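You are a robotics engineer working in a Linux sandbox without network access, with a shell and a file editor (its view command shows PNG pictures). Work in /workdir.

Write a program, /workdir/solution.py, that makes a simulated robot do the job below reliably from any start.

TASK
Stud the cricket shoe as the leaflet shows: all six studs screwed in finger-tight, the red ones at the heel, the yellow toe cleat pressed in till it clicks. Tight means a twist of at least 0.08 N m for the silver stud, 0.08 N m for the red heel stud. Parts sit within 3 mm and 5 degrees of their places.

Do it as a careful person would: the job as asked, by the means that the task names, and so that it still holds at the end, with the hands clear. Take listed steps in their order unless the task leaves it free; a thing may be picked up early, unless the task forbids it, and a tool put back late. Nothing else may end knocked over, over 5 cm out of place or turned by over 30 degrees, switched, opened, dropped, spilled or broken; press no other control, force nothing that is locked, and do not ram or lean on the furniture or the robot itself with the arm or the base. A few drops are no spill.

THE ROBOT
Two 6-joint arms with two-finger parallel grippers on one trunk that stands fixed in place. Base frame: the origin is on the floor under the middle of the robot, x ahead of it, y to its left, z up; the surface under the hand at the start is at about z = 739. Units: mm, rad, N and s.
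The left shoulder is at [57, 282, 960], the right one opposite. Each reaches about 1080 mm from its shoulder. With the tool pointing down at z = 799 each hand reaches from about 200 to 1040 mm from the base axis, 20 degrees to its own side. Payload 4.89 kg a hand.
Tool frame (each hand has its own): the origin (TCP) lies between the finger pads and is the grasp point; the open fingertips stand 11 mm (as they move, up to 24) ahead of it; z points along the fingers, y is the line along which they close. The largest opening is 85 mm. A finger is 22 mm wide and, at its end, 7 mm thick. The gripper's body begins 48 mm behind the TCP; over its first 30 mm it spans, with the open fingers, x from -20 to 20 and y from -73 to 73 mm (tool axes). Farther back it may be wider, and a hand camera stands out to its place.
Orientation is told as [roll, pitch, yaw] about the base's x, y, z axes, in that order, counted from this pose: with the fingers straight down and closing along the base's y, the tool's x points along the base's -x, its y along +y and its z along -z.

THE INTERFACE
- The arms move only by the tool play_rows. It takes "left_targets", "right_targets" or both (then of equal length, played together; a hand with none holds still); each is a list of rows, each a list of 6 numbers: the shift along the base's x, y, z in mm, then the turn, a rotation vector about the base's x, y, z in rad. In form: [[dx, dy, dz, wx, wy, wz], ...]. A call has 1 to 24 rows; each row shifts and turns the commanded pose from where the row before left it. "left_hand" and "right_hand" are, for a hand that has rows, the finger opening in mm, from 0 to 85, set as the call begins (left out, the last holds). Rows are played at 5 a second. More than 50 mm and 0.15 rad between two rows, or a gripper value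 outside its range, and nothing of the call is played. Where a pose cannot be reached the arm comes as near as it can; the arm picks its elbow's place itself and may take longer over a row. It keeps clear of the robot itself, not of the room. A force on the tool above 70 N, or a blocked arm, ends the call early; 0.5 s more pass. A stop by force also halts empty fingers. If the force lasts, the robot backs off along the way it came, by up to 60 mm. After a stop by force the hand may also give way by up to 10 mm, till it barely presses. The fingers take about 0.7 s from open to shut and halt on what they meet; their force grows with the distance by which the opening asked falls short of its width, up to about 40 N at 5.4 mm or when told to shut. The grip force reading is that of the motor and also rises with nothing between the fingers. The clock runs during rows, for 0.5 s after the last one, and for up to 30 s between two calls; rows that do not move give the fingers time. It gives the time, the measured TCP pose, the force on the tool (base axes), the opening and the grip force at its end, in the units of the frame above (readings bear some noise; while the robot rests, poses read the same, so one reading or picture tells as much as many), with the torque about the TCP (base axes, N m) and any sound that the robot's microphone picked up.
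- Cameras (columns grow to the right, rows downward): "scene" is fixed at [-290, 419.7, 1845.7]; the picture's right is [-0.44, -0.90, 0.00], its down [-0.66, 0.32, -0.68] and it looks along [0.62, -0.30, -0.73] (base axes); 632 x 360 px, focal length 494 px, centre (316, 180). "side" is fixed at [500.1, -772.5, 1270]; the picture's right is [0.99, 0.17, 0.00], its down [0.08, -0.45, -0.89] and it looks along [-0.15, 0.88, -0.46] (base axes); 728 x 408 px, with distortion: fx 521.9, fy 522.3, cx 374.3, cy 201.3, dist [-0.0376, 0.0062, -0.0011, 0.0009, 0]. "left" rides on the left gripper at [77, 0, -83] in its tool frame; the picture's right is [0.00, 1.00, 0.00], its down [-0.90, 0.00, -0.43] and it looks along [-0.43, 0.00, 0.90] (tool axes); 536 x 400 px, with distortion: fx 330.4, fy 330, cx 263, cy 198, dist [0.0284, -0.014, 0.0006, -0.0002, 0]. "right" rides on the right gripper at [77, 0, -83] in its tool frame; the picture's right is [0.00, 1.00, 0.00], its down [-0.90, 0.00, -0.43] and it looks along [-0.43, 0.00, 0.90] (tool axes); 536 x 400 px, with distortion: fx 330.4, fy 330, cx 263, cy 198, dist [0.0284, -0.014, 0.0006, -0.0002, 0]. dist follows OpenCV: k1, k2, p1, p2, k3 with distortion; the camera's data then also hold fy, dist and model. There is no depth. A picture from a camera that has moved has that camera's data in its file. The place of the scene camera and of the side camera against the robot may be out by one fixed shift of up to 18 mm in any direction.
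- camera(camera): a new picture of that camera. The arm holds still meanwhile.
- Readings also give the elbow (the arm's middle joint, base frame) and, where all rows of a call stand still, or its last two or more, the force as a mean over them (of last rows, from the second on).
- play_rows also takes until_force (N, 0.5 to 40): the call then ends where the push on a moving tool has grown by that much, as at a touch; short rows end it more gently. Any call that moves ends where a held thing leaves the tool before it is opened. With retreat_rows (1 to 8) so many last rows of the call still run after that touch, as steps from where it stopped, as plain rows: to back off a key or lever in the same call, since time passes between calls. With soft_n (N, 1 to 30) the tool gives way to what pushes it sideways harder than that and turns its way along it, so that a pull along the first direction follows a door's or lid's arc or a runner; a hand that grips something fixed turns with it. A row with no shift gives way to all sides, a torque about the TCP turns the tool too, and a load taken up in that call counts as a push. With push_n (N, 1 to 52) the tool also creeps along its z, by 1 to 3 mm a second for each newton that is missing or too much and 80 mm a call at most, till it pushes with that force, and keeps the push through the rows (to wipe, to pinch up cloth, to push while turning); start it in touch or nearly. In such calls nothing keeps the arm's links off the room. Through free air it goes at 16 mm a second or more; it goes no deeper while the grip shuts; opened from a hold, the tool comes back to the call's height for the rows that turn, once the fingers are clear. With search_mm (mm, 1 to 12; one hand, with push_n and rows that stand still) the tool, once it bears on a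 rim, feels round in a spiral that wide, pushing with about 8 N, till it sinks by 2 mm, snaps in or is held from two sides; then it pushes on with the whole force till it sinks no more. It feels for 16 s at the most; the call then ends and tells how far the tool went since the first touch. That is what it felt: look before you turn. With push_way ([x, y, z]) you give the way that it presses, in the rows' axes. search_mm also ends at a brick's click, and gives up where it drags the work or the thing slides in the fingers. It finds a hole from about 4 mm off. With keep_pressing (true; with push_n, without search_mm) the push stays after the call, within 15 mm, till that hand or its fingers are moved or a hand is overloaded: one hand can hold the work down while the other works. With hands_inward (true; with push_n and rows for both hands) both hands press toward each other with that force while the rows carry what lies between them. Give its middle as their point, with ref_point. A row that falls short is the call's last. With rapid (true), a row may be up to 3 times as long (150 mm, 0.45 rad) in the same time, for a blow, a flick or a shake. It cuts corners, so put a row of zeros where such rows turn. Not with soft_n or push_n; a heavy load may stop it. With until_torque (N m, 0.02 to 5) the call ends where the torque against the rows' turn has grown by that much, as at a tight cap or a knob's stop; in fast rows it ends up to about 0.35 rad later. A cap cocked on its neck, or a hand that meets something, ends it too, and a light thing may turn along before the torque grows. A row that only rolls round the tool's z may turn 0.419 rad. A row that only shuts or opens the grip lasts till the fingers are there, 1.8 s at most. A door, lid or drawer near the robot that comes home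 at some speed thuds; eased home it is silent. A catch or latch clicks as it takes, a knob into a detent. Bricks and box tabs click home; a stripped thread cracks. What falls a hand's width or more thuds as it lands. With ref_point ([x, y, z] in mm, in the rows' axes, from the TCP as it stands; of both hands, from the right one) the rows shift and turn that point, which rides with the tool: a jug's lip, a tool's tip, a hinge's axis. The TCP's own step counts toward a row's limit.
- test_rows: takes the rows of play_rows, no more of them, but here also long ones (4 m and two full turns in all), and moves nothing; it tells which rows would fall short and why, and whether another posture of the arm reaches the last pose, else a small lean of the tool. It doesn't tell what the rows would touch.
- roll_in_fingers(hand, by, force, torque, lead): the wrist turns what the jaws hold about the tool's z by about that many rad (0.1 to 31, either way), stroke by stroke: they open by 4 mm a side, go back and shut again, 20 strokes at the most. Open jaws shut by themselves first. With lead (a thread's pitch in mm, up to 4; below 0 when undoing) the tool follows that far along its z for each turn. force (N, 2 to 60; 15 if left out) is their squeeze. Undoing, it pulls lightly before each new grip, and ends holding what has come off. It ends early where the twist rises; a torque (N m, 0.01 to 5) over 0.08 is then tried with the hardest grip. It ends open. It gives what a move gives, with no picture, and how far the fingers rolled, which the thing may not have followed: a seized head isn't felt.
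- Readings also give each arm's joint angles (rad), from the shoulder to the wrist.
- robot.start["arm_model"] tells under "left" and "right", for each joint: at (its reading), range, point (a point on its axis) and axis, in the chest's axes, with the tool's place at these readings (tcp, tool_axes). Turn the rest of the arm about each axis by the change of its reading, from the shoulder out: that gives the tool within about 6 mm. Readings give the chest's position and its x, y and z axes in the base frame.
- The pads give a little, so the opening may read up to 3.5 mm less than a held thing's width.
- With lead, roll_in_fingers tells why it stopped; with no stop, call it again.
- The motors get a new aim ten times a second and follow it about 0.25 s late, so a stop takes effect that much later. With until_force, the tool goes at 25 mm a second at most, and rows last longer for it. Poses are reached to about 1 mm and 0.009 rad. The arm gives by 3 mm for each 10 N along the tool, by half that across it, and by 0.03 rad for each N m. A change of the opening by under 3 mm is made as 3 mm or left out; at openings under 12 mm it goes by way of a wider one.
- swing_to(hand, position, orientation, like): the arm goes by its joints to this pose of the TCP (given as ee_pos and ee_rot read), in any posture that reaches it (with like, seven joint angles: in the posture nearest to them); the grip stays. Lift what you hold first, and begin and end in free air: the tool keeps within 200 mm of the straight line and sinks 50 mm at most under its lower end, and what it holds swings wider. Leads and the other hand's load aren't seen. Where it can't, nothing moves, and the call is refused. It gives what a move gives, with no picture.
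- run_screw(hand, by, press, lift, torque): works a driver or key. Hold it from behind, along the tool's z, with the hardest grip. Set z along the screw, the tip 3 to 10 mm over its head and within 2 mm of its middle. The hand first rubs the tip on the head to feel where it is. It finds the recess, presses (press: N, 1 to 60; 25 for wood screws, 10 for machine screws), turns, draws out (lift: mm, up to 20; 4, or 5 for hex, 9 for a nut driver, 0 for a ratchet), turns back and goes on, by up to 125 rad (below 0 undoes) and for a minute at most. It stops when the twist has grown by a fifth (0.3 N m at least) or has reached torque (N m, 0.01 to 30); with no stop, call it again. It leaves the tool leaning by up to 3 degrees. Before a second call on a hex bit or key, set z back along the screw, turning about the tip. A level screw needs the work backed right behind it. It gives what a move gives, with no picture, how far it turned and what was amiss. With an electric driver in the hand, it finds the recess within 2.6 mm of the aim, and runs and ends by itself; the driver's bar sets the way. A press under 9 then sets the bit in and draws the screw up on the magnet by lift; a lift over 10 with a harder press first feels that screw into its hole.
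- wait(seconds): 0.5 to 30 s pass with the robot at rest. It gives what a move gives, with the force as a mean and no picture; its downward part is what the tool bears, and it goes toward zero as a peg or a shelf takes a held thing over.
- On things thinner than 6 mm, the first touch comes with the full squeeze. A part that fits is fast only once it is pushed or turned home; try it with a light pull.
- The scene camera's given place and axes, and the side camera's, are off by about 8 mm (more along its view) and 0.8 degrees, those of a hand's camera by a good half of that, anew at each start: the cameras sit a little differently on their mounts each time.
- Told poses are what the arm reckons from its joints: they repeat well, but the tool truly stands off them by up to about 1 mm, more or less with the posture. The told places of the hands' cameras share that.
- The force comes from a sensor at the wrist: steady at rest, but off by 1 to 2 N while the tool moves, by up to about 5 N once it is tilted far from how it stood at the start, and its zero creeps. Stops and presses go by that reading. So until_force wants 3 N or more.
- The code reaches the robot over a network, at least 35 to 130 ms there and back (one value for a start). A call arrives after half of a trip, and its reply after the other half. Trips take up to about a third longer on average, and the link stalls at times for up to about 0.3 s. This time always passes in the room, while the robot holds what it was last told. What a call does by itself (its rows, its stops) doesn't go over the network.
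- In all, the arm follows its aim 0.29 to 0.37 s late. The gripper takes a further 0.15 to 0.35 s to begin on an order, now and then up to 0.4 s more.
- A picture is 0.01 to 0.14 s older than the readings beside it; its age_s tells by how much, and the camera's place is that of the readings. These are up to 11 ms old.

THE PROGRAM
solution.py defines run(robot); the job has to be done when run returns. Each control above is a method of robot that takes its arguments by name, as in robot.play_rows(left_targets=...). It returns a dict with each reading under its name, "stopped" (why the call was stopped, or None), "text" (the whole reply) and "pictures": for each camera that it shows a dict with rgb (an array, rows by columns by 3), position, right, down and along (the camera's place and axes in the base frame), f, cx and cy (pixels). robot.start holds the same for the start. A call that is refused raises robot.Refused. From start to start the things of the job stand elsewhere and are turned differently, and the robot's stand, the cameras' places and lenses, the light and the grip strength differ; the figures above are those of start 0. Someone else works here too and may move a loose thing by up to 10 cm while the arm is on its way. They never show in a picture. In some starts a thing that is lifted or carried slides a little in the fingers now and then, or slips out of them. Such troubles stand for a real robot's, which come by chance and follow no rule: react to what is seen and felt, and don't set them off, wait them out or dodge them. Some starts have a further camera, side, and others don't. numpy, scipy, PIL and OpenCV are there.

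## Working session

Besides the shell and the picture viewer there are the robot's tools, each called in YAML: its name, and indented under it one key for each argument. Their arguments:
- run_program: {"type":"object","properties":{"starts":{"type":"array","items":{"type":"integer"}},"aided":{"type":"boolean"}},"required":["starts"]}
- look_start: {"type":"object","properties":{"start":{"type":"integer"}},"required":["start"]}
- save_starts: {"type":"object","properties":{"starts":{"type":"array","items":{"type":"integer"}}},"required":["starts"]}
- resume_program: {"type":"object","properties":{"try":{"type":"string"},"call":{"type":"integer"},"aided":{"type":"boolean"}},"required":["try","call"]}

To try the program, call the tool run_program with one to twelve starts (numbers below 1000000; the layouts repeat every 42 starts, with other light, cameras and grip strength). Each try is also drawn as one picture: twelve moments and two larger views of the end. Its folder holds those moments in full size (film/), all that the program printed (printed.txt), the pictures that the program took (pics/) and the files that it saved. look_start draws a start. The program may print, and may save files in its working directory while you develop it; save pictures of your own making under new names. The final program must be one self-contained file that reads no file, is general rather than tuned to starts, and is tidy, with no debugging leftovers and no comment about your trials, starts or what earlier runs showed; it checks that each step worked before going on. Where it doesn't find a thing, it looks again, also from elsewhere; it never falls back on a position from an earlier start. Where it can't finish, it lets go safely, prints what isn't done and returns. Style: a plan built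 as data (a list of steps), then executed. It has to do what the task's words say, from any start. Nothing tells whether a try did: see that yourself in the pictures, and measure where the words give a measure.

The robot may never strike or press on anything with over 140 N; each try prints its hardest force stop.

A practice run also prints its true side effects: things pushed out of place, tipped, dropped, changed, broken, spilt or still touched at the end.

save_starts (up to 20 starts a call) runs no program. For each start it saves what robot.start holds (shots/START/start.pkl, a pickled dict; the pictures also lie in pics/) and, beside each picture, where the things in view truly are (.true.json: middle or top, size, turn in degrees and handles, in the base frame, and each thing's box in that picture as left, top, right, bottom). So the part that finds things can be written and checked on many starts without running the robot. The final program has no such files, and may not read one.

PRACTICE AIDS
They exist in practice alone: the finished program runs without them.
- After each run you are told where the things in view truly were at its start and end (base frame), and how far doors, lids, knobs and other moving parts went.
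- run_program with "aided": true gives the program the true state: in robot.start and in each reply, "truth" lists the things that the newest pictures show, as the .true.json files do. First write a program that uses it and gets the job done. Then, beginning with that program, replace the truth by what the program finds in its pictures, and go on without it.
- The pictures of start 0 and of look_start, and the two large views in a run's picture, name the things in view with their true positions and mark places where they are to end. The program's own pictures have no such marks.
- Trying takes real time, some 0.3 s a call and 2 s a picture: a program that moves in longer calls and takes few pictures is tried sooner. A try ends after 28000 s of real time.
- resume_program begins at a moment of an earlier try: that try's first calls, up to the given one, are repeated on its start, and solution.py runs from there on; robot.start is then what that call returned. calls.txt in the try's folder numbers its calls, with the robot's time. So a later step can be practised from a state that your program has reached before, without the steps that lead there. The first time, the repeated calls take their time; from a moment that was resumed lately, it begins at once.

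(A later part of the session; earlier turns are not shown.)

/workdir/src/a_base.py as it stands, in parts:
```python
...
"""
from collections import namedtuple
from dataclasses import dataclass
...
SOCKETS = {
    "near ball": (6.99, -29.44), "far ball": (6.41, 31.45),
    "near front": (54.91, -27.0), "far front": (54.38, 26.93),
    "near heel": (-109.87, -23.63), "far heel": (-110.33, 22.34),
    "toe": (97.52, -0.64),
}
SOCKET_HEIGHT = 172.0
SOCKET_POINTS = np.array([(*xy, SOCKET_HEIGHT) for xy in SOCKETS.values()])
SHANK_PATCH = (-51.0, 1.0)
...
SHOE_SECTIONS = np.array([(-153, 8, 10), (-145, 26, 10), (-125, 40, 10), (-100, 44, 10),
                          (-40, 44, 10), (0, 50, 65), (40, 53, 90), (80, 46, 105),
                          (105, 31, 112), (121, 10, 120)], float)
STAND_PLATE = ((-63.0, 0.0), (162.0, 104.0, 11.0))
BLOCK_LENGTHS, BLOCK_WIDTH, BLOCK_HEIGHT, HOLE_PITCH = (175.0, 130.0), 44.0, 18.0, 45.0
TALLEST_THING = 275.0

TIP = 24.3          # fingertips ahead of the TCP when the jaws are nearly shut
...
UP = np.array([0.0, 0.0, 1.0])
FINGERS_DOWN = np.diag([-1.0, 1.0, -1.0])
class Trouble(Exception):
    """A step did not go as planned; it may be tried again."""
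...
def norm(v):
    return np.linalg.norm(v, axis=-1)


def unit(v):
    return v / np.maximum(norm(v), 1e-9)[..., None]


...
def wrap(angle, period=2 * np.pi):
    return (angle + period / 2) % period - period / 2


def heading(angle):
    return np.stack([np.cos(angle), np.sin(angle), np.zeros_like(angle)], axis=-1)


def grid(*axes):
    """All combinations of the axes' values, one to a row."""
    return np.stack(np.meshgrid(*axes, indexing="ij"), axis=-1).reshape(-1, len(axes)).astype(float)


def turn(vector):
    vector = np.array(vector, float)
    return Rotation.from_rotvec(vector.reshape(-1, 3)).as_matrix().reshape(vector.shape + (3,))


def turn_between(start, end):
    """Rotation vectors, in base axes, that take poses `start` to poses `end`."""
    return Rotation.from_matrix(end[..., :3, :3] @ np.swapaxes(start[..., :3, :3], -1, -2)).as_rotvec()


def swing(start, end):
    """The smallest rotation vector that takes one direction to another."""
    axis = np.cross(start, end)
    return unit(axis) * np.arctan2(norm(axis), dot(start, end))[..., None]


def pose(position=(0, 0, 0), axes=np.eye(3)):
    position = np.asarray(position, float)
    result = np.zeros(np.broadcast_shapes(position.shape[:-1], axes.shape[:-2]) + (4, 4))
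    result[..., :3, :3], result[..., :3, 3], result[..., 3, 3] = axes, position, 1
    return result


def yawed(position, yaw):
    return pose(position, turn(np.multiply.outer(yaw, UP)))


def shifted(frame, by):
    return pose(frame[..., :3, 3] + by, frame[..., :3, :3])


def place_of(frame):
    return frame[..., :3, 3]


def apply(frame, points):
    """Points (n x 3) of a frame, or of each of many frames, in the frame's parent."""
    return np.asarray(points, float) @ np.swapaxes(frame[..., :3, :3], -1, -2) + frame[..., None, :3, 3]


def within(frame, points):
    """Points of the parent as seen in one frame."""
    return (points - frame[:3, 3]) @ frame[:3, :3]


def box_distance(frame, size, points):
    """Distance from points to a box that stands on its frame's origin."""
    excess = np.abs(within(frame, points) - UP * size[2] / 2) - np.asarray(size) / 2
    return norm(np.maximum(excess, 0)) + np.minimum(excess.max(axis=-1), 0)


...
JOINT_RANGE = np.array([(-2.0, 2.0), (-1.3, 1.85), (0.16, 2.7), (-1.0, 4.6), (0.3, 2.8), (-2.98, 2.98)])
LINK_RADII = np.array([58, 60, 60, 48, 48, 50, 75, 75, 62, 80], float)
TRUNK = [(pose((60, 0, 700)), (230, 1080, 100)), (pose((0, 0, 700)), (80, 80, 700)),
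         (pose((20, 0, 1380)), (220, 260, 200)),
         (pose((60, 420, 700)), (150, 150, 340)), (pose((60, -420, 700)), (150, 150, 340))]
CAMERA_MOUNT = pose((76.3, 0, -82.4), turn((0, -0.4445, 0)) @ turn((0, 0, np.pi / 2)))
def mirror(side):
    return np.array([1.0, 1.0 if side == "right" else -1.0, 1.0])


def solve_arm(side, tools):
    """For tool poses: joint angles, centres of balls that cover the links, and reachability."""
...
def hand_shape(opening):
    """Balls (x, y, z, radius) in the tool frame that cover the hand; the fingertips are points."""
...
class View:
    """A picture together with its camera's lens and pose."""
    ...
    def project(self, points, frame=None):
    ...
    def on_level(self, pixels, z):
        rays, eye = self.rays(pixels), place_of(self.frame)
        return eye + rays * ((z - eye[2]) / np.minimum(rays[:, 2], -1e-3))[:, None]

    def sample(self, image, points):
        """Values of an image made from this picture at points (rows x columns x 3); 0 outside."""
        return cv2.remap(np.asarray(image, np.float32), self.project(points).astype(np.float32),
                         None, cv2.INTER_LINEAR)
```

View /tmp/v/a.png

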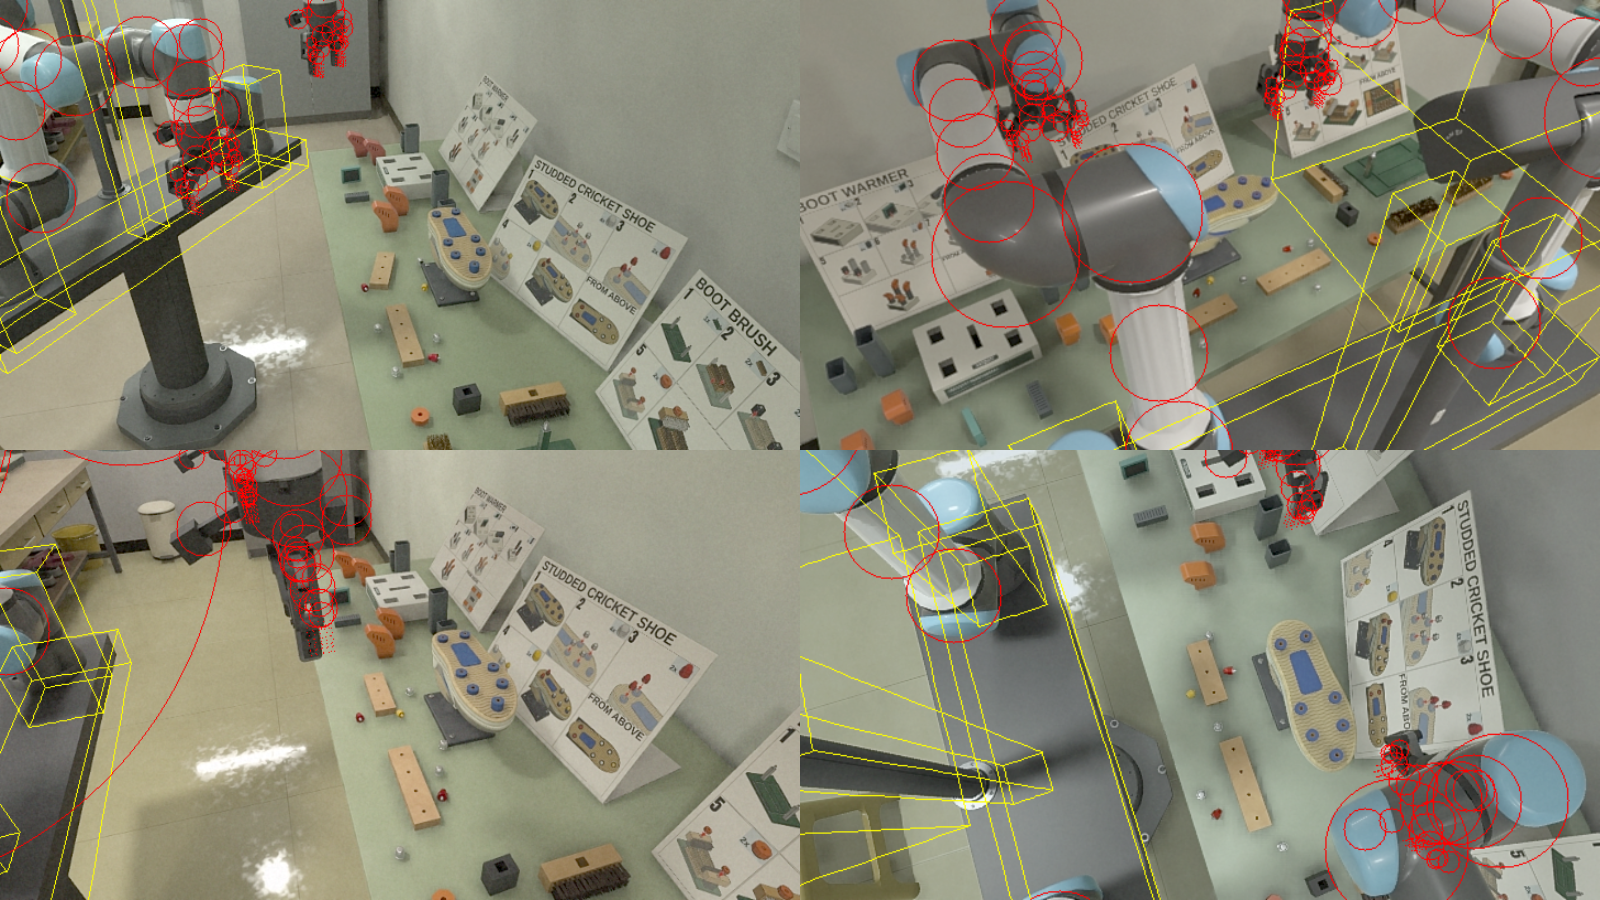

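```bash
cd /workdir; python3 - <<'E'
s=open('src/a_base.py').read()
s=s.replace("(pose((0, 0, 700)), (80, 80, 700))","(pose((-35, 0, 700)), (80, 80, 700))").replace("(pose((20, 0, 1380)), (220, 260, 200))","(pose((0, 0, 1380)), (200, 260, 200))")
s=s.replace("from collections import namedtuple","import heapq\nfrom collections import namedtuple")
s=s.replace("TALLEST_THING = 275.0","TALLEST_THING = 275.0\nROUGH_TABLE_Z = 739.0")
open('src/a_base.py','w').write(s)
E
cat > src/b_world.py <<'E'


# ---------------------------------------------------------------- what is in the way

class Field:
    """Distance to the filled cells of a grid."""

    def __init__(self, corner, step, filled):
        self.corner, self.step = np.asarray(corner, float), step
        self.table = (ndimage.distance_transform_edt(~filled) * step).astype(np.float32)

    def __call__(self, points):
        cells = np.rint((points - self.corner) / self.step).astype(int)
        inside = np.clip(cells, 0, np.array(self.table.shape) - 1)
        above = np.maximum(cells[..., 2] - inside[..., 2], 0) * self.step
        return self.table[inside[..., 0], inside[..., 1], inside[..., 2]] + above


def shoe_field():
    x, y, z = np.ogrid[-260:230:2.5, -160:160:2.5, 0:280:2.5]
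    along, half_width, underside = SHOE_SECTIONS.T
    filled = ((np.abs(y) <= np.interp(x, along, half_width, left=-1, right=-1))
              & (z >= np.interp(x, along, underside)) & (z <= SOCKET_HEIGHT - 4))
    return Field((-260, -160, 0), 2.5, filled)


class World:
    """What is known of the table and the things on it."""

    def __init__(self):
        self.shoe = None            # the shoe's frame
        self.shoe_field = shoe_field()
        self.clutter = None         # Field of the things that don't belong to the job
        self.blocks = []            # (frame, size)
        self.parts = []             # loose studs and cleats
        self.fitted = {}            # socket name: kind of part

    @property
    def table_z(self):
        return ROUGH_TABLE_Z + 15 if self.shoe is None else self.shoe[2, 3]

    def boxes(self):
        middle, size = STAND_PLATE
        return [(self.shoe @ pose((*middle, 0)), size)] + self.blocks

    def room(self, points, skip=None):
        """Distance from points to the things on the table, less a margin that suits each."""
        if self.clutter is None:
            return np.where(points[..., 0] > 180, points[..., 2] - self.table_z - TALLEST_THING, 1e3)
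        local = within(self.shoe, points)
        room = np.minimum(self.shoe_field(local) - 5, self.clutter(local) - 12)
        for frame, size in self.boxes():
            room = np.minimum(room, box_distance(frame, size, points) - 1)
        for part in self.parts:
            if part is not skip:
                room = np.minimum(room, norm(points - part.centre) - 13)
        return room

    def in_sight(self, eyes, target):
        """Whether the lines from the eyes to a target are free."""
        if self.shoe is None:
            return np.ones(len(eyes), bool)
        points = target + unit(eyes - target)[:, None] * np.arange(12, 260, 6.0)[:, None]
        local = within(self.shoe, points)
        room = self.shoe_field(local) - 12
        if self.clutter is not None:
            room = np.minimum(room, self.clutter(local) - 1)
        for frame, size in self.boxes():
            room = np.minimum(room, box_distance(frame, size, points) - 4)
        return np.all((room > 0) | (norm(points - target) > norm(eyes - target)[:, None]), axis=1)


# ---------------------------------------------------------------- moving an arm

ROW_SHIFT, ROW_TURN = 42.0, 0.14
TRAVEL_ROOM = 22.0
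STILL = [0.0] * 6


def lean_and_spin(tool):
    lean = swing(-UP, tool[:3, 2])
    rest = turn(lean).T @ tool[:3, :3] @ FINGERS_DOWN
    return lean, np.arctan2(rest[1, 0], rest[0, 0])


def leaning(lean, spin):
    return turn(lean) @ turn(np.multiply.outer(spin, UP)) @ FINGERS_DOWN


def rows_through(poses):
    poses = np.asarray(poses)
    return np.c_[np.diff(place_of(poses), axis=0), turn_between(poses[:-1], poses[1:])].tolist()


class Body:
    """The link to the robot, with its latest readings."""

    def __init__(self, robot):
        self.robot, self.readings = robot, robot.start

    def call(self, control, **arguments):
        try:
            reply = getattr(self.robot, control)(**arguments)
        except self.robot.Refused as refusal:
            raise Trouble(f"{control} was refused: {refusal}") from refusal
        if "left_ee_pos" in reply:
            self.readings = reply
        return reply

    def tool(self, side):
        axes = Rotation.from_euler("xyz", self.readings[f"{side}_ee_rot"]).as_matrix() @ FINGERS_DOWN
        return pose(self.readings[f"{side}_ee_pos"], axes)


class Arm:
    def __init__(self, body, world, side):
        self.body, self.world, self.side = body, world, side
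        self.mount_error = np.eye(4)    # where the camera truly sits, in its told frame
        self.shoe = None                # the shoe's frame as this arm reckons it
        self.random = np.random.default_rng(1)

    @property
    def tool(self):
        return self.body.tool(self.side)

    @property
    def opening(self):
        return self.reading("gripper_width")

    def reading(self, name):
        return np.asarray(self.body.readings[f"{self.side}_{name}"], float)

    # What can be reached.

    def reachable(self, tools):
        return solve_arm(self.side, tools)[2]

    def effort(self, tools, start=None):
        """Roughly how many seconds the way to each pose takes."""
        start = self.tool if start is None else start
        change = solve_arm(self.side, tools)[0] - solve_arm(self.side, start)[0]
        return 0.2 * np.maximum(np.abs(change).max(axis=-1) / ROW_TURN,
                                norm(place_of(tools) - place_of(start)) / ROW_SHIFT)

    def room(self, tools, opening, skip=None, fingertips=True):
        """The least room that hand and arm have at each pose; far below zero if out of reach."""
        result = np.full(len(tools), -1e3)
        _, links, reachable = solve_arm(self.side, tools)
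        shape = hand_shape(opening)
        shape = shape if fingertips else shape[shape[:, 3] > 0]
        centres = np.concatenate([apply(tools[reachable], shape[:, :3]), links[reachable, :6]], axis=1)
        radii = np.r_[shape[:, 3], LINK_RADII[:6]]
        room = self.world.room(centres, skip) - radii
        over_table = centres[..., 2] - self.world.table_z - radii
        room = np.minimum(room, np.where(radii > 0, over_table - 2, over_table * 30))
        bulky = radii > 20
        own = self.room_to_robot(centres[:, bulky], links[reachable]) - radii[bulky]
        result[reachable] = np.minimum(room.min(axis=1), own.min(axis=1))
        return result

    def room_to_robot(self, centres, links):
        """Distance from balls of the hand, followed by six of the arm, to the rest of the robot."""
        other = "left" if self.side == "right" else "right"
        idle = self.body.tool(other)
        balls = np.vstack([solve_arm(other, idle)[1], apply(idle, [(0, 0, -30), (0, 0, -120)])])
        room = (norm(centres[:, :, None] - balls) - np.r_[LINK_RADII, 80, 100] - 25).min(axis=2)
        for frame, size in TRUNK:
            room = np.minimum(room, box_distance(frame, size, centres) - 15)
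        to_links = norm(centres[:, :, None] - links[:, None]) - LINK_RADII
        room = np.minimum(room, to_links[:, :, 9] - 10)
        room[:, :-3] = np.minimum(room[:, :-3], to_links[:, :-3, 8] - 5)
        room[:, :-6] = np.minimum(room[:, :-6], to_links[:, :-6, 3:6].min(axis=2))
        return room

    # Finding a way.

    def leg(self, start, end, needed):
        """Row poses of a straight way between two poses, or None if it is blocked."""
        (lean0, spin0), (lean1, spin1) = lean_and_spin(start), lean_and_spin(end)
        short = wrap(spin1 - spin0)
        for spin in (short, short - np.copysign(2 * np.pi, short)):
            rows = int(np.ceil(max(norm(place_of(end) - place_of(start)) / ROW_SHIFT,
                                   np.hypot(norm(lean1 - lean0), spin) / ROW_TURN, 1)))
            while True:
                t = np.linspace(0, 1, 3 * rows + 1)
                poses = pose(place_of(start) + np.outer(t, place_of(end) - place_of(start)),
                             leaning(lean0 + np.outer(t, lean1 - lean0), spin0 + t * spin))
                if norm(turn_between(poses[:-3:3], poses[3::3])).max() <= ROW_TURN + 0.005:
                    break
                rows += 1
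            joints = solve_arm(self.side, poses)[0]
            if np.abs(np.diff(joints, axis=0)).max() < 0.3:
                inner = poses[1:-1]
                if np.all(self.room(inner, self.opening) >= needed(inner)):
                    return list(poses[3::3])
        return None

    def route(self, goal):
        """Row poses of a free way to the goal: the quickest one through scattered way points."""
        start = self.tool
        ends = np.array([start, goal])
        tight = self.room(ends, self.opening) - 1.5

        def needed(poses):
            away = norm(place_of(poses)[:, None] - place_of(ends))
            return np.minimum((np.maximum(tight, -20) + 0.12 * away).min(axis=1), TRAVEL_ROOM)

        direct = self.leg(start, goal, needed)
        if direct:
            return direct
        points = self.way_points(start, goal)
        nodes = np.concatenate([ends, points[self.room(points, self.opening) >= needed(points)][:70]])
        time = self.effort(nodes[:, None], nodes[None]) + 0.4
        time += norm(place_of(nodes)[:, None] - place_of(nodes)) / 400
        ways, queue = {0: []}, [(time[0, n] + time[n, 1], time[0, n], n, 0) for n in range(2, len(nodes))]
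        heapq.heapify(queue)
        while queue:
            _, spent, node, previous = heapq.heappop(queue)
            leg = None if node in ways else self.leg(nodes[previous], nodes[node], needed)
            if leg and node == 1:
                return ways[previous] + leg
            if leg:
                ways[node] = ways[previous] + leg + leg[-1:]
                for following in set(range(len(nodes))) - set(ways):
                    total = spent + time[node, following]
                    heapq.heappush(queue, (total + time[following, 1], total, following, node))
        raise Trouble(f"the {self.side} hand has no free way")

    def way_points(self, start, goal, count=240):
        (lean0, spin0), (lean1, spin1) = lean_and_spin(start), lean_and_spin(goal)
        random = self.random
        t = np.clip(random.uniform(-0.5, 1.5, (count, 1)), 0, 1)
        wild = random.uniform(0, 1, (count, 1)) ** 2
        places = place_of(start) + t * (place_of(goal) - place_of(start))
        places += np.outer(random.uniform(0, 280, count), UP)
        places += wild * random.uniform((-260, -160, 0), (120, 160, 100), (count, 3))
        leans = (lean0 + t * (lean1 - lean0)) * (1 - wild)
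        spins = np.where(t[:, 0] < 0.5, spin0, spin1) + wild[:, 0] * random.uniform(-1.5, 1.5, count)
        backed = [shifted(end, way * far) for end in (start, goal)
                  for way in (UP, -end[:3, 2]) for far in (50, 120, 200)]
        return np.concatenate([backed, pose(places, leaning(leans, spins))])

    # Moving.

    def play(self, rows, opening=None, **options):
        """Plays rows; gives the reason if they were stopped."""
        if opening is not None:
            options[f"{self.side}_hand"] = float(opening)
        for first in range(0, len(rows), 24):
            reply = self.body.call("play_rows", **{f"{self.side}_targets": rows[first:first + 24]}, **options)
            if reply["stopped"]:
                return reply["stopped"]
        return None

    def grip(self, opening):
        self.play([STILL], opening)
        return self.opening

    def travel(self, goal):
        stopped = self.play(rows_through([self.tool] + self.route(goal)) + [STILL])
        if stopped or norm(place_of(self.tool) - place_of(goal)) > 8:
            raise Trouble(f"the {self.side} hand did not get to its aim: {stopped}")

    def glide(self, goal, step=15.0, **options):
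        """A straight move in rows of the given length."""
        row = np.array(rows_through([self.tool, goal])[0])
        count = int(np.ceil(max(norm(row[:3]) / step, norm(row[3:]) / ROW_TURN, 1)))
        return self.play([(row / count).tolist()] * count + [STILL], **options)

    def look(self):
        view = View(self.body.call("camera", camera=self.side)["pictures"][self.side], self.opening)
        view.frame = view.told @ self.mount_error
        return view

    def park(self):
        rest = pose(np.array([390.0, -500.0, 1200.0]) * mirror(self.side), FINGERS_DOWN)
        if norm(place_of(self.tool) - place_of(rest)) > 10:
            self.travel(rest)

    def viewpoints(self, target, distances, steepest=0.9):
        """Free tool poses from which the camera sees the target, and the directions of view."""
        slant, bearing, roll, distance = grid(np.linspace(0.08, steepest, 5), np.arange(12) * np.pi / 6,
                                              np.arange(12) * np.pi / 6, distances).T
        axes = leaning(slant[:, None] * heading(bearing), roll)
        sight = axes[:, :, 2]
        cameras = pose(target - sight * distance[:, None], axes @ turn((-0.1, 0, 0)))
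        tools = cameras @ np.linalg.inv(CAMERA_MOUNT)
        good = (self.room(tools, self.opening) > 15) & self.world.in_sight(place_of(cameras), target)
        good &= np.all(np.abs(solve_arm(self.side, tools)[0][..., None] - JOINT_RANGE) > 0.15, axis=(1, 2))
        return tools[good], sight[good]
E
cat > src/c_shoe.py <<'E'


# ---------------------------------------------------------------- finding the shoe

def blueness(view):
    rgb = cv2.GaussianBlur(view.rgb, (0, 0), 0.7)
    return rgb[..., 2] - rgb[..., :2].max(axis=2), rgb.sum(axis=2) + 20


def spot_shoe(view):
    """The shoe's rough frame from the pattern of blue patches on its sole, or None."""
    blue, brightness = blueness(view)
    model = np.array([complex(*xy) for xy in (*SOCKETS.values(), SHANK_PATCH)])
    first, second = np.array([(a, b) for a, b in combinations(range(len(model)), 2)
                              if abs(model[a] - model[b]) > 80]).T
    best_score, best = 5.5, None
    for threshold in (0.03, 0.06, 0.1):
        mask = ndimage.binary_fill_holes(ndimage.binary_opening(blue > threshold * brightness))
        _, _, stats, middles = cv2.connectedComponentsWithStats(mask.astype(np.uint8))
        largest = 1 + np.argsort(-stats[1:, cv2.CC_STAT_AREA])[:30]
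        if len(largest) < 6:
            continue
        spots = view.on_level(middles[largest], ROUGH_TABLE_Z + SOCKET_HEIGHT - 4) @ (1, 1j, 0)
        for one, other in permutations(spots, 2):
            scales = (one - other) / (model[first] - model[second])
            for k in np.flatnonzero(np.abs(np.abs(scales) - 1) < 0.08):
                origin = one - scales[k] * model[first[k]]
                misses = np.abs((origin + scales[k] * model)[:, None] - spots).min(axis=1)
                score = np.exp(-(misses / 7) ** 2).sum()
                if score > best_score:
                    best_score = score
                    best = yawed((origin.real, origin.imag, ROUGH_TABLE_Z), np.angle(scales[k]))
    return best


def socket_pixel(view, guess, search):
    """The pixel of the middle of an empty socket that lies within `search` mm of a guess."""
    step = 0.25
    offsets = np.arange(-search - 10, search + 10 + step / 2, step)
    points = guess + grid(offsets, offsets, [0]).reshape(len(offsets), len(offsets), 3)
    blue = np.maximum(view.sample(blueness(view)[0], points), 0)
    radius = np.hypot(*np.ogrid[-40:41, -40:41]) * step
    match = cv2.matchTemplate(blue, ((radius > 4.7) & (radius < 10.5)).astype(np.float32), cv2.TM_CCOEFF_NORMED)
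    row, column = np.unravel_index(match.argmax(), match.shape)
    patch, points = (a[row:row + 81, column:column + 81] for a in (blue, points))
    rim = patch[(radius > 6.5) & (radius < 8)]
    if match.max() < 0.5 or np.percentile(rim, 2) < 0.45 * np.median(rim):
        return None
    weight = np.clip(0.75 - patch / np.median(rim), 0, 0.5) * (radius < 7)
    return view.project(np.tensordot(weight, points, 2) / weight.sum())


def calibrate(views, shoe):
    """The camera's error on its mount and the shoe's frame, from several views of the sockets."""
    def unpack(x):
        return pose(x[:3], turn(x[3:6])), shoe @ yawed(x[6:9], x[9])

    def misses(x):
        mount, frame = unpack(x)
        sockets = apply(frame, SOCKET_POINTS)
        return np.array([view.project(sockets[k], view.told @ mount) - pixel for view, k, pixel in seen])

    x = np.zeros(10)
    for search in (20, 3):
        mount, frame = unpack(x)
        for view in views:
            view.frame = view.told @ mount
        seen = [(view, k, socket_pixel(view, socket, search))
                for view in views for k, socket in enumerate(apply(frame, SOCKET_POINTS))]
        seen = [sighting for sighting in seen if sighting[2] is not None]
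        if len(seen) < 3 * len(views):
            raise Trouble("too few sockets are seen")
        x = least_squares(lambda x: np.r_[misses(x).ravel(), x[:3] * 0.05, x[3:6] * 40], x,
                          loss="soft_l1", f_scale=0.4, x_scale="jac").x
    if np.median(norm(misses(x))) > 0.8:
        raise Trouble("the views of the sockets do not agree")
    mount, frame = unpack(x)
    for view in views:
        view.frame = view.told @ mount
    return mount, frame
E
cat > src/g_job.py <<'E'


# ---------------------------------------------------------------- the job

class Job:
    def __init__(self, robot):
        self.body, self.world = Body(robot), World()
        self.arms = {side: Arm(self.body, self.world, side) for side in ("left", "right")}
        self.arm = self.arms["left"]
        self.overviews = []

    def use(self, arm):
        """Makes one arm the working one and gets the other out of its way."""
        for other in self.arms.values():
            if other is not arm:
                other.park()
        self.arm = arm
        return arm

    def find_shoe(self):
        """Looks for the shoe with a hand's camera, where other pictures hint at it and then all over."""
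        hints = [spot_shoe(View(picture)) for picture in self.body.robot.start["pictures"].values()]
        places = [place_of(hint)[:2] for hint in hints if hint is not None][:1]
        for x, y in places + list(product((620, 850, 450), (0, -250, 250))):
            for arm in self.arms.values():
                tools, sight = arm.viewpoints(np.array([x, y, ROUGH_TABLE_Z + SOCKET_HEIGHT]), (380, 460))
                if len(tools):
                    self.use(arm).travel(tools[np.argmin(arm.effort(tools) + 8 * sight[:, 2])])
                    self.world.shoe = spot_shoe(arm.look())
                    if self.world.shoe is not None:
                        return
        raise Trouble("the shoe is not to be seen")

    def calibrate_hand(self, side):
        """Views the sockets with the hand held in ways that differ as much as they can."""
        arm, world = self.use(self.arms[side]), self.world
        tools, sight = arm.viewpoints(place_of(world.shoe) + UP * SOCKET_HEIGHT, (280, 340, 420))
        if not len(tools):
            raise Trouble(f"the {side} hand cannot get a view of the shoe")
        distance = norm(place_of(tools @ CAMERA_MOUNT) - place_of(world.shoe) - UP * SOCKET_HEIGHT)
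        views, novelty = [], np.full((3, len(tools)), [[1.6], [0.7], [0.6]])
        for _ in range(4):
            best = np.argmax((1, 2, 1.5) @ novelty - 0.08 * arm.effort(tools) - 2.5 * sight[:, 2] - distance / 300)
            arm.travel(tools[best])
            views.append(arm.look())
            novelty = np.minimum(novelty, [norm(tools[:, :3, 1] - tools[best, :3, 1]),
                                           norm(tools[:, :3, 2] - tools[best, :3, 2]), norm(sight - sight[best])])
        arm.mount_error, arm.shoe = calibrate(views, world.shoe)
        world.shoe = arm.shoe
        self.overviews += views

    def view_table(self, side, spots):
        """Takes overviews of spots of the table, given in the shoe's frame."""
        arm = self.use(self.arms[side])
        for spot in apply(self.world.shoe, [(*xy, 10) for xy in spots]):
            tools, sight = arm.viewpoints(spot, (420, 460, 520))
            if len(tools):
                across = np.abs(tools[:, :3, 1] @ self.world.shoe[:3, 0])
                cost = 0.1 * arm.effort(tools) + 6 * sight[:, 2] - across + norm(place_of(tools) - spot) / 200
                arm.travel(tools[np.argmin(cost)])
                self.overviews.append(arm.look())
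E
cat > dev/hooks.py <<'E'


# ---- development only
import pickle, time, sys
LOG = {"views": [], "notes": []}
def say(*a):
    with np.printoptions(precision=2, suppress=True, linewidth=200):
        with open("trace.txt", "a") as f: print(*a, file=f)
_call = Body.call
def _logged(self, control, **k):
    r = _call(self, control, **k)
    self.n = getattr(self, "n", 0) + 1
    if "truth" in r: self.truth = r["truth"]
    if control == "camera":
        LOG["views"].append(dict(n=self.n, side=k["camera"], picture=r["pictures"][k["camera"]], truth=r.get("truth"),
                                 readings={a: b for a, b in self.readings.items() if a not in ("pictures", "truth", "text")}))
        say(self.n, "camera", k["camera"], "view", len(LOG["views"]) - 1)
    elif "left_ee_pos" in r:
        h = k.get("hand") or ("left" if "left_targets" in k else "right")
        extra = [l for l in r["text"].split("\n") if not l.startswith(("left_", "right_", "chest", "t:", "right joints", "left joints"))]
        f, names = sys._getframe(1), []
        while f and len(names) < 4: names.append(f.f_code.co_name); f = f.f_back
        say(self.n, r["t"], h[0], "<".join(names[1:]), len(k.get(h + "_targets", [])), r[h + "_ee_pos"], r[h + "_ee_rot"], "F", r[h + "_force"], "Tz", r[h + "_torque"][2], "w", r[h + "_gripper_width"], r[h + "_gripper_force"], *[e[:90] for e in extra])
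    return r
Body.call = _logged
def dump(job):
    LOG["cal"] = {s: (a.mount_error, a.shoe) for s, a in job.arms.items()}
    LOG["truth0"] = job.body.robot.start.get("truth")
    pickle.dump(LOG, open("log.pkl", "wb"))
E
cat > dev/run1.py <<'E'
def run(robot):
    job=Job(robot)
    try:
        job.find_shoe(); say(job.world.shoe[:3,3])
        job.calibrate_hand('left'); job.view_table('left',[(0,-160),(-240,-130)])
        job.calibrate_hand('right'); job.view_table('right',[(230,-90),(40,-160)])
        for a in job.arms.values(): print(np.round(a.shoe[:3,3],2),round(np.arctan2(a.shoe[1,0],a.shoe[0,0]),4),np.round(a.mount_error[:3,3],1),np.round(turn_between(np.eye(4),a.mount_error)*1000,1))
    finally: dump(job)
E
cat src/a_base.py src/b_world.py src/c_shoe.py src/g_job.py dev/hooks.py dev/run1.py > solution.py
cat > /tmp/t.py <<'E'
exec(open('/workdir/solution.py').read())
for s in range(40):
    d=pickle.load(open(f'/workdir/shots/{s}/start.pkl','rb')); t=time.time()
    r={c:spot_shoe(View(p)) for c,p in d['pictures'].items()}
    print(s,[(c,np.round(f[:2,3]).astype(int).tolist()) for c,f in r.items() if f is not None],round(time.time()-t,1))
class R: start=d
j=Job(R); t=time.time(); a=j.arms['right']; T,s=a.viewpoints(np.array([700,0,911.]),(300,400)); print(len(T),time.time()-t); print(len(a.route(T[5])),time.time()-t)
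E
python3 /tmp/t.py | tail -22
```

```text
20 [('scene', [838, -73]), ('side', [816, -75])] 0.2
21 [('scene', [822, -90]), ('side', [800, -92])] 0.2
22 [('scene', [560, -80]), ('right', [551, -96]), ('side', [567, -83])] 0.2
23 [('scene', [485, -28]), ('right', [503, -41]), ('side', [507, -32])] 0.2
24 [('side', [489, -52])] 0.1
25 [('scene', [944, 84]), ('side', [928, 63])] 0.1
26 [('scene', [770, -46]), ('side', [762, -55])] 0.2
27 [('scene', [559, -40]), ('right', [552, -50]), ('side', [545, -85])] 0.2
28 [('right', [712, -66]), ('side', [725, -60])] 0.2
29 [('scene', [508, 70]), ('right', [493, 38]), ('side', [492, 46])] 0.2
30 [('scene', [445, -67]), ('right', [471, -79]), ('side', [470, -68])] 0.2
31 [('scene', [800, -36]), ('right', [808, -38]), ('side', [810, -54])] 0.2
32 [('scene', [511, -152]), ('right', [517, -153]), ('side', [522, -148])] 0.2
33 [('scene', [511, -92]), ('right', [497, -91]), ('side', [511, -97])] 0.2
34 [('scene', [714, -52]), ('right', [705, -69]), ('left', [710, -65]), ('side', [705, -83])] 0.2
35 [('scene', [891, -78]), ('right', [891, -74]), ('side', [889, -93])] 0.2
36 [('scene', [524, -66]), ('right', [519, -68]), ('side', [516, -79])] 0.1
37 [('scene', [688, -5]), ('right', [692, -6]), ('side', [698, -9])] 0.2
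38 [('scene', [526, -68]), ('right', [536, -62]), ('side', [526, -74])] 0.2
39 [('scene', [689, -86])] 0.2
335 0.017418861389160156
12 0.021587371826171875
```

```bash
cd /workdir && ls -la . src dev runs && wc -l src/*.py dev/*.py && cat src/a_base.py
```

```text
.:
total 64
drwxr-xr-x  8 agent agent  4096 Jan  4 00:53 .
drwxr-xr-x 22 root  root   4096 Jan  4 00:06 ..
drwxr-xr-x  2 agent agent  4096 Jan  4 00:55 dev
drwxr-xr-x  2 agent agent  4096 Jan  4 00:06 pics
drwxr-xr-x  9 agent agent  4096 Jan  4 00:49 runs
drwxr-xr-x 42 agent agent  4096 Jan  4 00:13 shots
-rw-r--r--  1 agent agent 32018 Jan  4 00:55 solution.py
drwxr-xr-x  2 agent agent  4096 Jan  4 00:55 src
drwxr-xr-x  3 agent agent  4096 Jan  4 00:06 start0

dev:
total 32
drwxr-xr-x 2 agent agent 4096 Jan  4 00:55 .
drwxr-xr-x 8 agent agent 4096 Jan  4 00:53 ..
-rw-r--r-- 1 agent agent 3340 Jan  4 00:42 ba0.py
-rw-r--r-- 1 agent agent 1579 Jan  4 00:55 hooks.py
-rw-r--r-- 1 agent agent 2759 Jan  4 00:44 lib0.py
-rw-r--r-- 1 agent agent  854 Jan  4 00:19 mont.py
-rw-r--r-- 1 agent agent  483 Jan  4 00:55 run1.py
-rw-r--r-- 1 agent agent 2465 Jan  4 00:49 shoes.py

runs:
total 36
drwxr-xr-x 9 agent agent 4096 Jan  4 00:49 .
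drwxr-xr-x 8 agent agent 4096 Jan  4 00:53 ..
drwxr-xr-x 3 agent agent 4096 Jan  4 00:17 003_start4
drwxr-xr-x 4 agent agent 4096 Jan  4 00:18 004_start0
drwxr-xr-x 4 agent agent 4096 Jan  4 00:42 005_start0
drwxr-xr-x 4 agent agent 4096 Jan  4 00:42 005_start25
drwxr-xr-x 4 agent agent 4096 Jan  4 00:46 006_start0
drwxr-xr-x 4 agent agent 4096 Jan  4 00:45 006_start32
drwxr-xr-x 3 agent agent 4096 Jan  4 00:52 007_start0

src:
total 44
drwxr-xr-x 2 agent agent  4096 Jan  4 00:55 .
drwxr-xr-x 8 agent agent  4096 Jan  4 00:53 ..
-rw-r--r-- 1 agent agent  9631 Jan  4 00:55 a_base.py
-rw-r--r-- 1 agent agent 13243 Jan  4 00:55 b_world.py
-rw-r--r-- 1 agent agent  3920 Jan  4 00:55 c_shoe.py
-rw-r--r-- 1 agent agent  3162 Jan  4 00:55 g_job.py
  219 src/a_base.py
  290 src/b_world.py
   80 src/c_shoe.py
   61 src/g_job.py
   60 dev/ba0.py
   29 dev/hooks.py
   59 dev/lib0.py
   18 dev/mont.py
    8 dev/run1.py
   49 dev/shoes.py
  873 total
"""Stud a cricket shoe: screw in four silver and two red studs, then press in the toe cleat.

Everything is found with the hand cameras, which are first calibrated on the shoe's sockets.
A part that lies on its side is stood up before it is fitted. Lengths are in mm, angles in
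rad, and a pose is a 4 x 4 matrix in the base frame.
"""
import heapq
from collections import namedtuple
from dataclasses import dataclass
from itertools import combinations, permutations, product

import cv2
import numpy as np
from scipy import ndimage
from scipy.optimize import least_squares
from scipy.spatial.transform import Rotation

# ---------------------------------------------------------------- shapes of the things

# The shoe's frame lies on the table under the middle of the sockets, with x toward the toe.
SOCKETS = {
    "near ball": (6.99, -29.44), "far ball": (6.41, 31.45),
    "near front": (54.91, -27.0), "far front": (54.38, 26.93),
    "near heel": (-109.87, -23.63), "far heel": (-110.33, 22.34),
    "toe": (97.52, -0.64),
}
SOCKET_HEIGHT = 172.0
SOCKET_POINTS = np.array([(*xy, SOCKET_HEIGHT) for xy in SOCKETS.values()])
SHANK_PATCH = (-51.0, 1.0)
# Along the shoe: x, half the width, height of the underside.
SHOE_SECTIONS = np.array([(-153, 8, 10), (-145, 26, 10), (-125, 40, 10), (-100, 44, 10),
                          (-40, 44, 10), (0, 50, 65), (40, 53, 90), (80, 46, 105),
                          (105, 31, 112), (121, 10, 120)], float)
STAND_PLATE = ((-63.0, 0.0), (162.0, 104.0, 11.0))
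BLOCK_LENGTHS, BLOCK_WIDTH, BLOCK_HEIGHT, HOLE_PITCH = (175.0, 130.0), 44.0, 18.0, 45.0
TALLEST_THING = 275.0
ROUGH_TABLE_Z = 739.0

TIP = 24.3          # fingertips ahead of the TCP when the jaws are nearly shut
PAD = 11.0          # half the width of a finger pad
UP = np.array([0.0, 0.0, 1.0])
FINGERS_DOWN = np.diag([-1.0, 1.0, -1.0])


class Trouble(Exception):
    """A step did not go as planned; it may be tried again."""


# ---------------------------------------------------------------- geometry

def norm(v):
    return np.linalg.norm(v, axis=-1)


def unit(v):
    return v / np.maximum(norm(v), 1e-9)[..., None]


def dot(a, b):
    return np.sum(a * b, axis=-1)


def wrap(angle, period=2 * np.pi):
    return (angle + period / 2) % period - period / 2


def heading(angle):
    return np.stack([np.cos(angle), np.sin(angle), np.zeros_like(angle)], axis=-1)


def grid(*axes):
    """All combinations of the axes' values, one to a row."""
    return np.stack(np.meshgrid(*axes, indexing="ij"), axis=-1).reshape(-1, len(axes)).astype(float)


def turn(vector):
    vector = np.array(vector, float)
    return Rotation.from_rotvec(vector.reshape(-1, 3)).as_matrix().reshape(vector.shape + (3,))


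def turn_between(start, end):
    """Rotation vectors, in base axes, that take poses `start` to poses `end`."""
    return Rotation.from_matrix(end[..., :3, :3] @ np.swapaxes(start[..., :3, :3], -1, -2)).as_rotvec()


def swing(start, end):
    """The smallest rotation vector that takes one direction to another."""
    axis = np.cross(start, end)
    return unit(axis) * np.arctan2(norm(axis), dot(start, end))[..., None]


def pose(position=(0, 0, 0), axes=np.eye(3)):
    position = np.asarray(position, float)
    result = np.zeros(np.broadcast_shapes(position.shape[:-1], axes.shape[:-2]) + (4, 4))
    result[..., :3, :3], result[..., :3, 3], result[..., 3, 3] = axes, position, 1
    return result


def yawed(position, yaw):
    return pose(position, turn(np.multiply.outer(yaw, UP)))


def shifted(frame, by):
    return pose(frame[..., :3, 3] + by, frame[..., :3, :3])


def place_of(frame):
    return frame[..., :3, 3]


def apply(frame, points):
    """Points (n x 3) of a frame, or of each of many frames, in the frame's parent."""
    return np.asarray(points, float) @ np.swapaxes(frame[..., :3, :3], -1, -2) + frame[..., None, :3, 3]


def within(frame, points):
    """Points of the parent as seen in one frame."""
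    return (points - frame[:3, 3]) @ frame[:3, :3]


def box_distance(frame, size, points):
    """Distance from points to a box that stands on its frame's origin."""
    excess = np.abs(within(frame, points) - UP * size[2] / 2) - np.asarray(size) / 2
    return norm(np.maximum(excess, 0)) + np.minimum(excess.max(axis=-1), 0)


# ---------------------------------------------------------------- the robot's own shape

ARM_BASE = np.array([60.0, -420.0, 960.0])      # of the right arm; the left is its mirror image
UPPER_ARM, FOREARM, WRIST_OFFSET, WRIST_LINK, TOOL_LENGTH = 425.0, 392.0, 134.0, 100.0, 242.0
JOINT_RANGE = np.array([(-2.0, 2.0), (-1.3, 1.85), (0.16, 2.7), (-1.0, 4.6), (0.3, 2.8), (-2.98, 2.98)])
LINK_RADII = np.array([58, 60, 60, 48, 48, 50, 75, 75, 62, 80], float)
TRUNK = [(pose((60, 0, 700)), (230, 1080, 100)), (pose((-35, 0, 700)), (80, 80, 700)),
         (pose((0, 0, 1380)), (200, 260, 200)),
         (pose((60, 420, 700)), (150, 150, 340)), (pose((60, -420, 700)), (150, 150, 340))]
CAMERA_MOUNT = pose((76.3, 0, -82.4), turn((0, -0.4445, 0)) @ turn((0, 0, np.pi / 2)))


def mirror(side):
    return np.array([1.0, 1.0 if side == "right" else -1.0, 1.0])


def solve_arm(side, tools):
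    """For tool poses: joint angles, centres of balls that cover the links, and reachability."""
    flip = mirror(side)
    x, z = tools[..., :3, 0] * flip, tools[..., :3, 2] * flip
    wrist = place_of(tools) * flip - TOOL_LENGTH * z - ARM_BASE
    radius = np.maximum(norm(wrist[..., :2]), WRIST_OFFSET)
    pan = np.arctan2(wrist[..., 1], wrist[..., 0]) - np.arcsin(WRIST_OFFSET / radius)
    ahead, aside = heading(pan), heading(pan + np.pi / 2)
    link = unit(np.cross(z, aside))
    bend = wrist - WRIST_LINK * link
    out, high = dot(bend, ahead), bend[..., 2]
    elbow = np.arccos(np.clip((out ** 2 + high ** 2 - UPPER_ARM ** 2 - FOREARM ** 2)
                              / (2 * UPPER_ARM * FOREARM), -1, 1))
    lift = np.arctan2(out, high) - np.arctan2(FOREARM * np.sin(elbow), UPPER_ARM + FOREARM * np.cos(elbow))
    joints = np.stack([pan, lift, elbow, lift + elbow + np.arctan2(link[..., 2], dot(link, ahead)),
                       np.arccos(np.clip(dot(z, aside), -1, 1)),
                       np.arctan2(dot(np.cross(x, link), z), -dot(link, x))], axis=-1)
    knee = UPPER_ARM * (np.sin(lift)[..., None] * ahead + np.cos(lift)[..., None] * UP)
    end, offset = bend - 127 * aside, WRIST_OFFSET * aside
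    balls = [wrist, bend] + [end + (knee - end) * t for t in (0, 0.25, 0.5, 0.75, 1)]
    balls += [knee + offset, knee / 2 + offset, offset]
    reachable = np.all((joints > JOINT_RANGE[:, 0]) & (joints < JOINT_RANGE[:, 1]), axis=-1) & (radius > 220)
    return joints, (np.stack(balls, axis=-2) + ARM_BASE) * flip, reachable


def hand_shape(opening):
    """Balls (x, y, z, radius) in the tool frame that cover the hand; the fingertips are points."""
    half = opening / 2
    tip = TIP - np.interp(opening, (18, 30, 50, 85), (0, 0.8, 3.3, 13.3))
    finger = [(x, half + y, tip - z, 0) for x, y, z in
              product(np.linspace(-PAD, PAD, 5), (0, 7), (0, 6, 13, 21, 30))]
    finger += [(x, half + 13.5, tip - z, 0) for x, z in product((-7.5, 0, 7.5), (5, 13, 21, 30))]
    finger += [(0, half + 8, tip - 48, 18), (0, half + 24, tip - 50, 12), (0, half / 2 + 43, -50, 13),
               (0, 60 + half / 6, -73, 13), (0, half / 2 + 10, -48, 21), (0, 22, -78, 26)]
    body = [(0, 0, -122, 45), (0, 0, -155, 43), (0, 0, -195, 45), (-43, 0, -95, 24),
            (-43, 0, -113, 24), (81, 0, -102, 24), (55, 0, -118, 14)]
    return np.vstack([finger, np.multiply(finger, (1, -1, 1, 1)), body])


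# ---------------------------------------------------------------- pictures

class View:
    """A picture together with its camera's lens and pose."""

    def __init__(self, picture, opening=None):
        self.rgb = np.asarray(picture["rgb"], np.float32)
        self.lens = np.array([[picture["f"], 0, picture["cx"]],
                              [0, picture.get("fy", picture["f"]), picture["cy"]], [0, 0, 1]])
        self.distortion = np.array(picture.get("dist", np.zeros(5)), float)
        axes = np.array([picture["right"], picture["down"], picture["along"]], float).T
        self.told = pose(picture["position"], Rotation.from_matrix(axes).as_matrix())
        self.frame = self.told
        self.opening = opening

    def project(self, points, frame=None):
        local = within(self.frame if frame is None else frame, points)
        depth = np.maximum(local[..., 2], 1.0)
        x, y = np.clip(local[..., 0] / depth, -1.3, 1.3), np.clip(local[..., 1] / depth, -1.3, 1.3)
        k1, k2, p1, p2, k3 = self.distortion
        r2 = x * x + y * y
        gain = 1 + r2 * (k1 + r2 * (k2 + r2 * k3)) + 2 * (p1 * y + p2 * x)
        return np.stack([self.lens[0, 0] * (x * gain + p2 * r2) + self.lens[0, 2],
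                         self.lens[1, 1] * (y * gain + p1 * r2) + self.lens[1, 2]], axis=-1)

    def rays(self, pixels):
        pixels = np.array(pixels, float).reshape(-1, 1, 2)
        flat = cv2.undistortPoints(pixels, self.lens, self.distortion).reshape(-1, 2)
        return unit(np.c_[flat, np.ones(len(flat))] @ self.frame[:3, :3].T)

    def on_level(self, pixels, z):
        rays, eye = self.rays(pixels), place_of(self.frame)
        return eye + rays * ((z - eye[2]) / np.minimum(rays[:, 2], -1e-3))[:, None]

    def sample(self, image, points):
        """Values of an image made from this picture at points (rows x columns x 3); 0 outside."""
        return cv2.remap(np.asarray(image, np.float32), self.project(points).astype(np.float32),
                         None, cv2.INTER_LINEAR)
```

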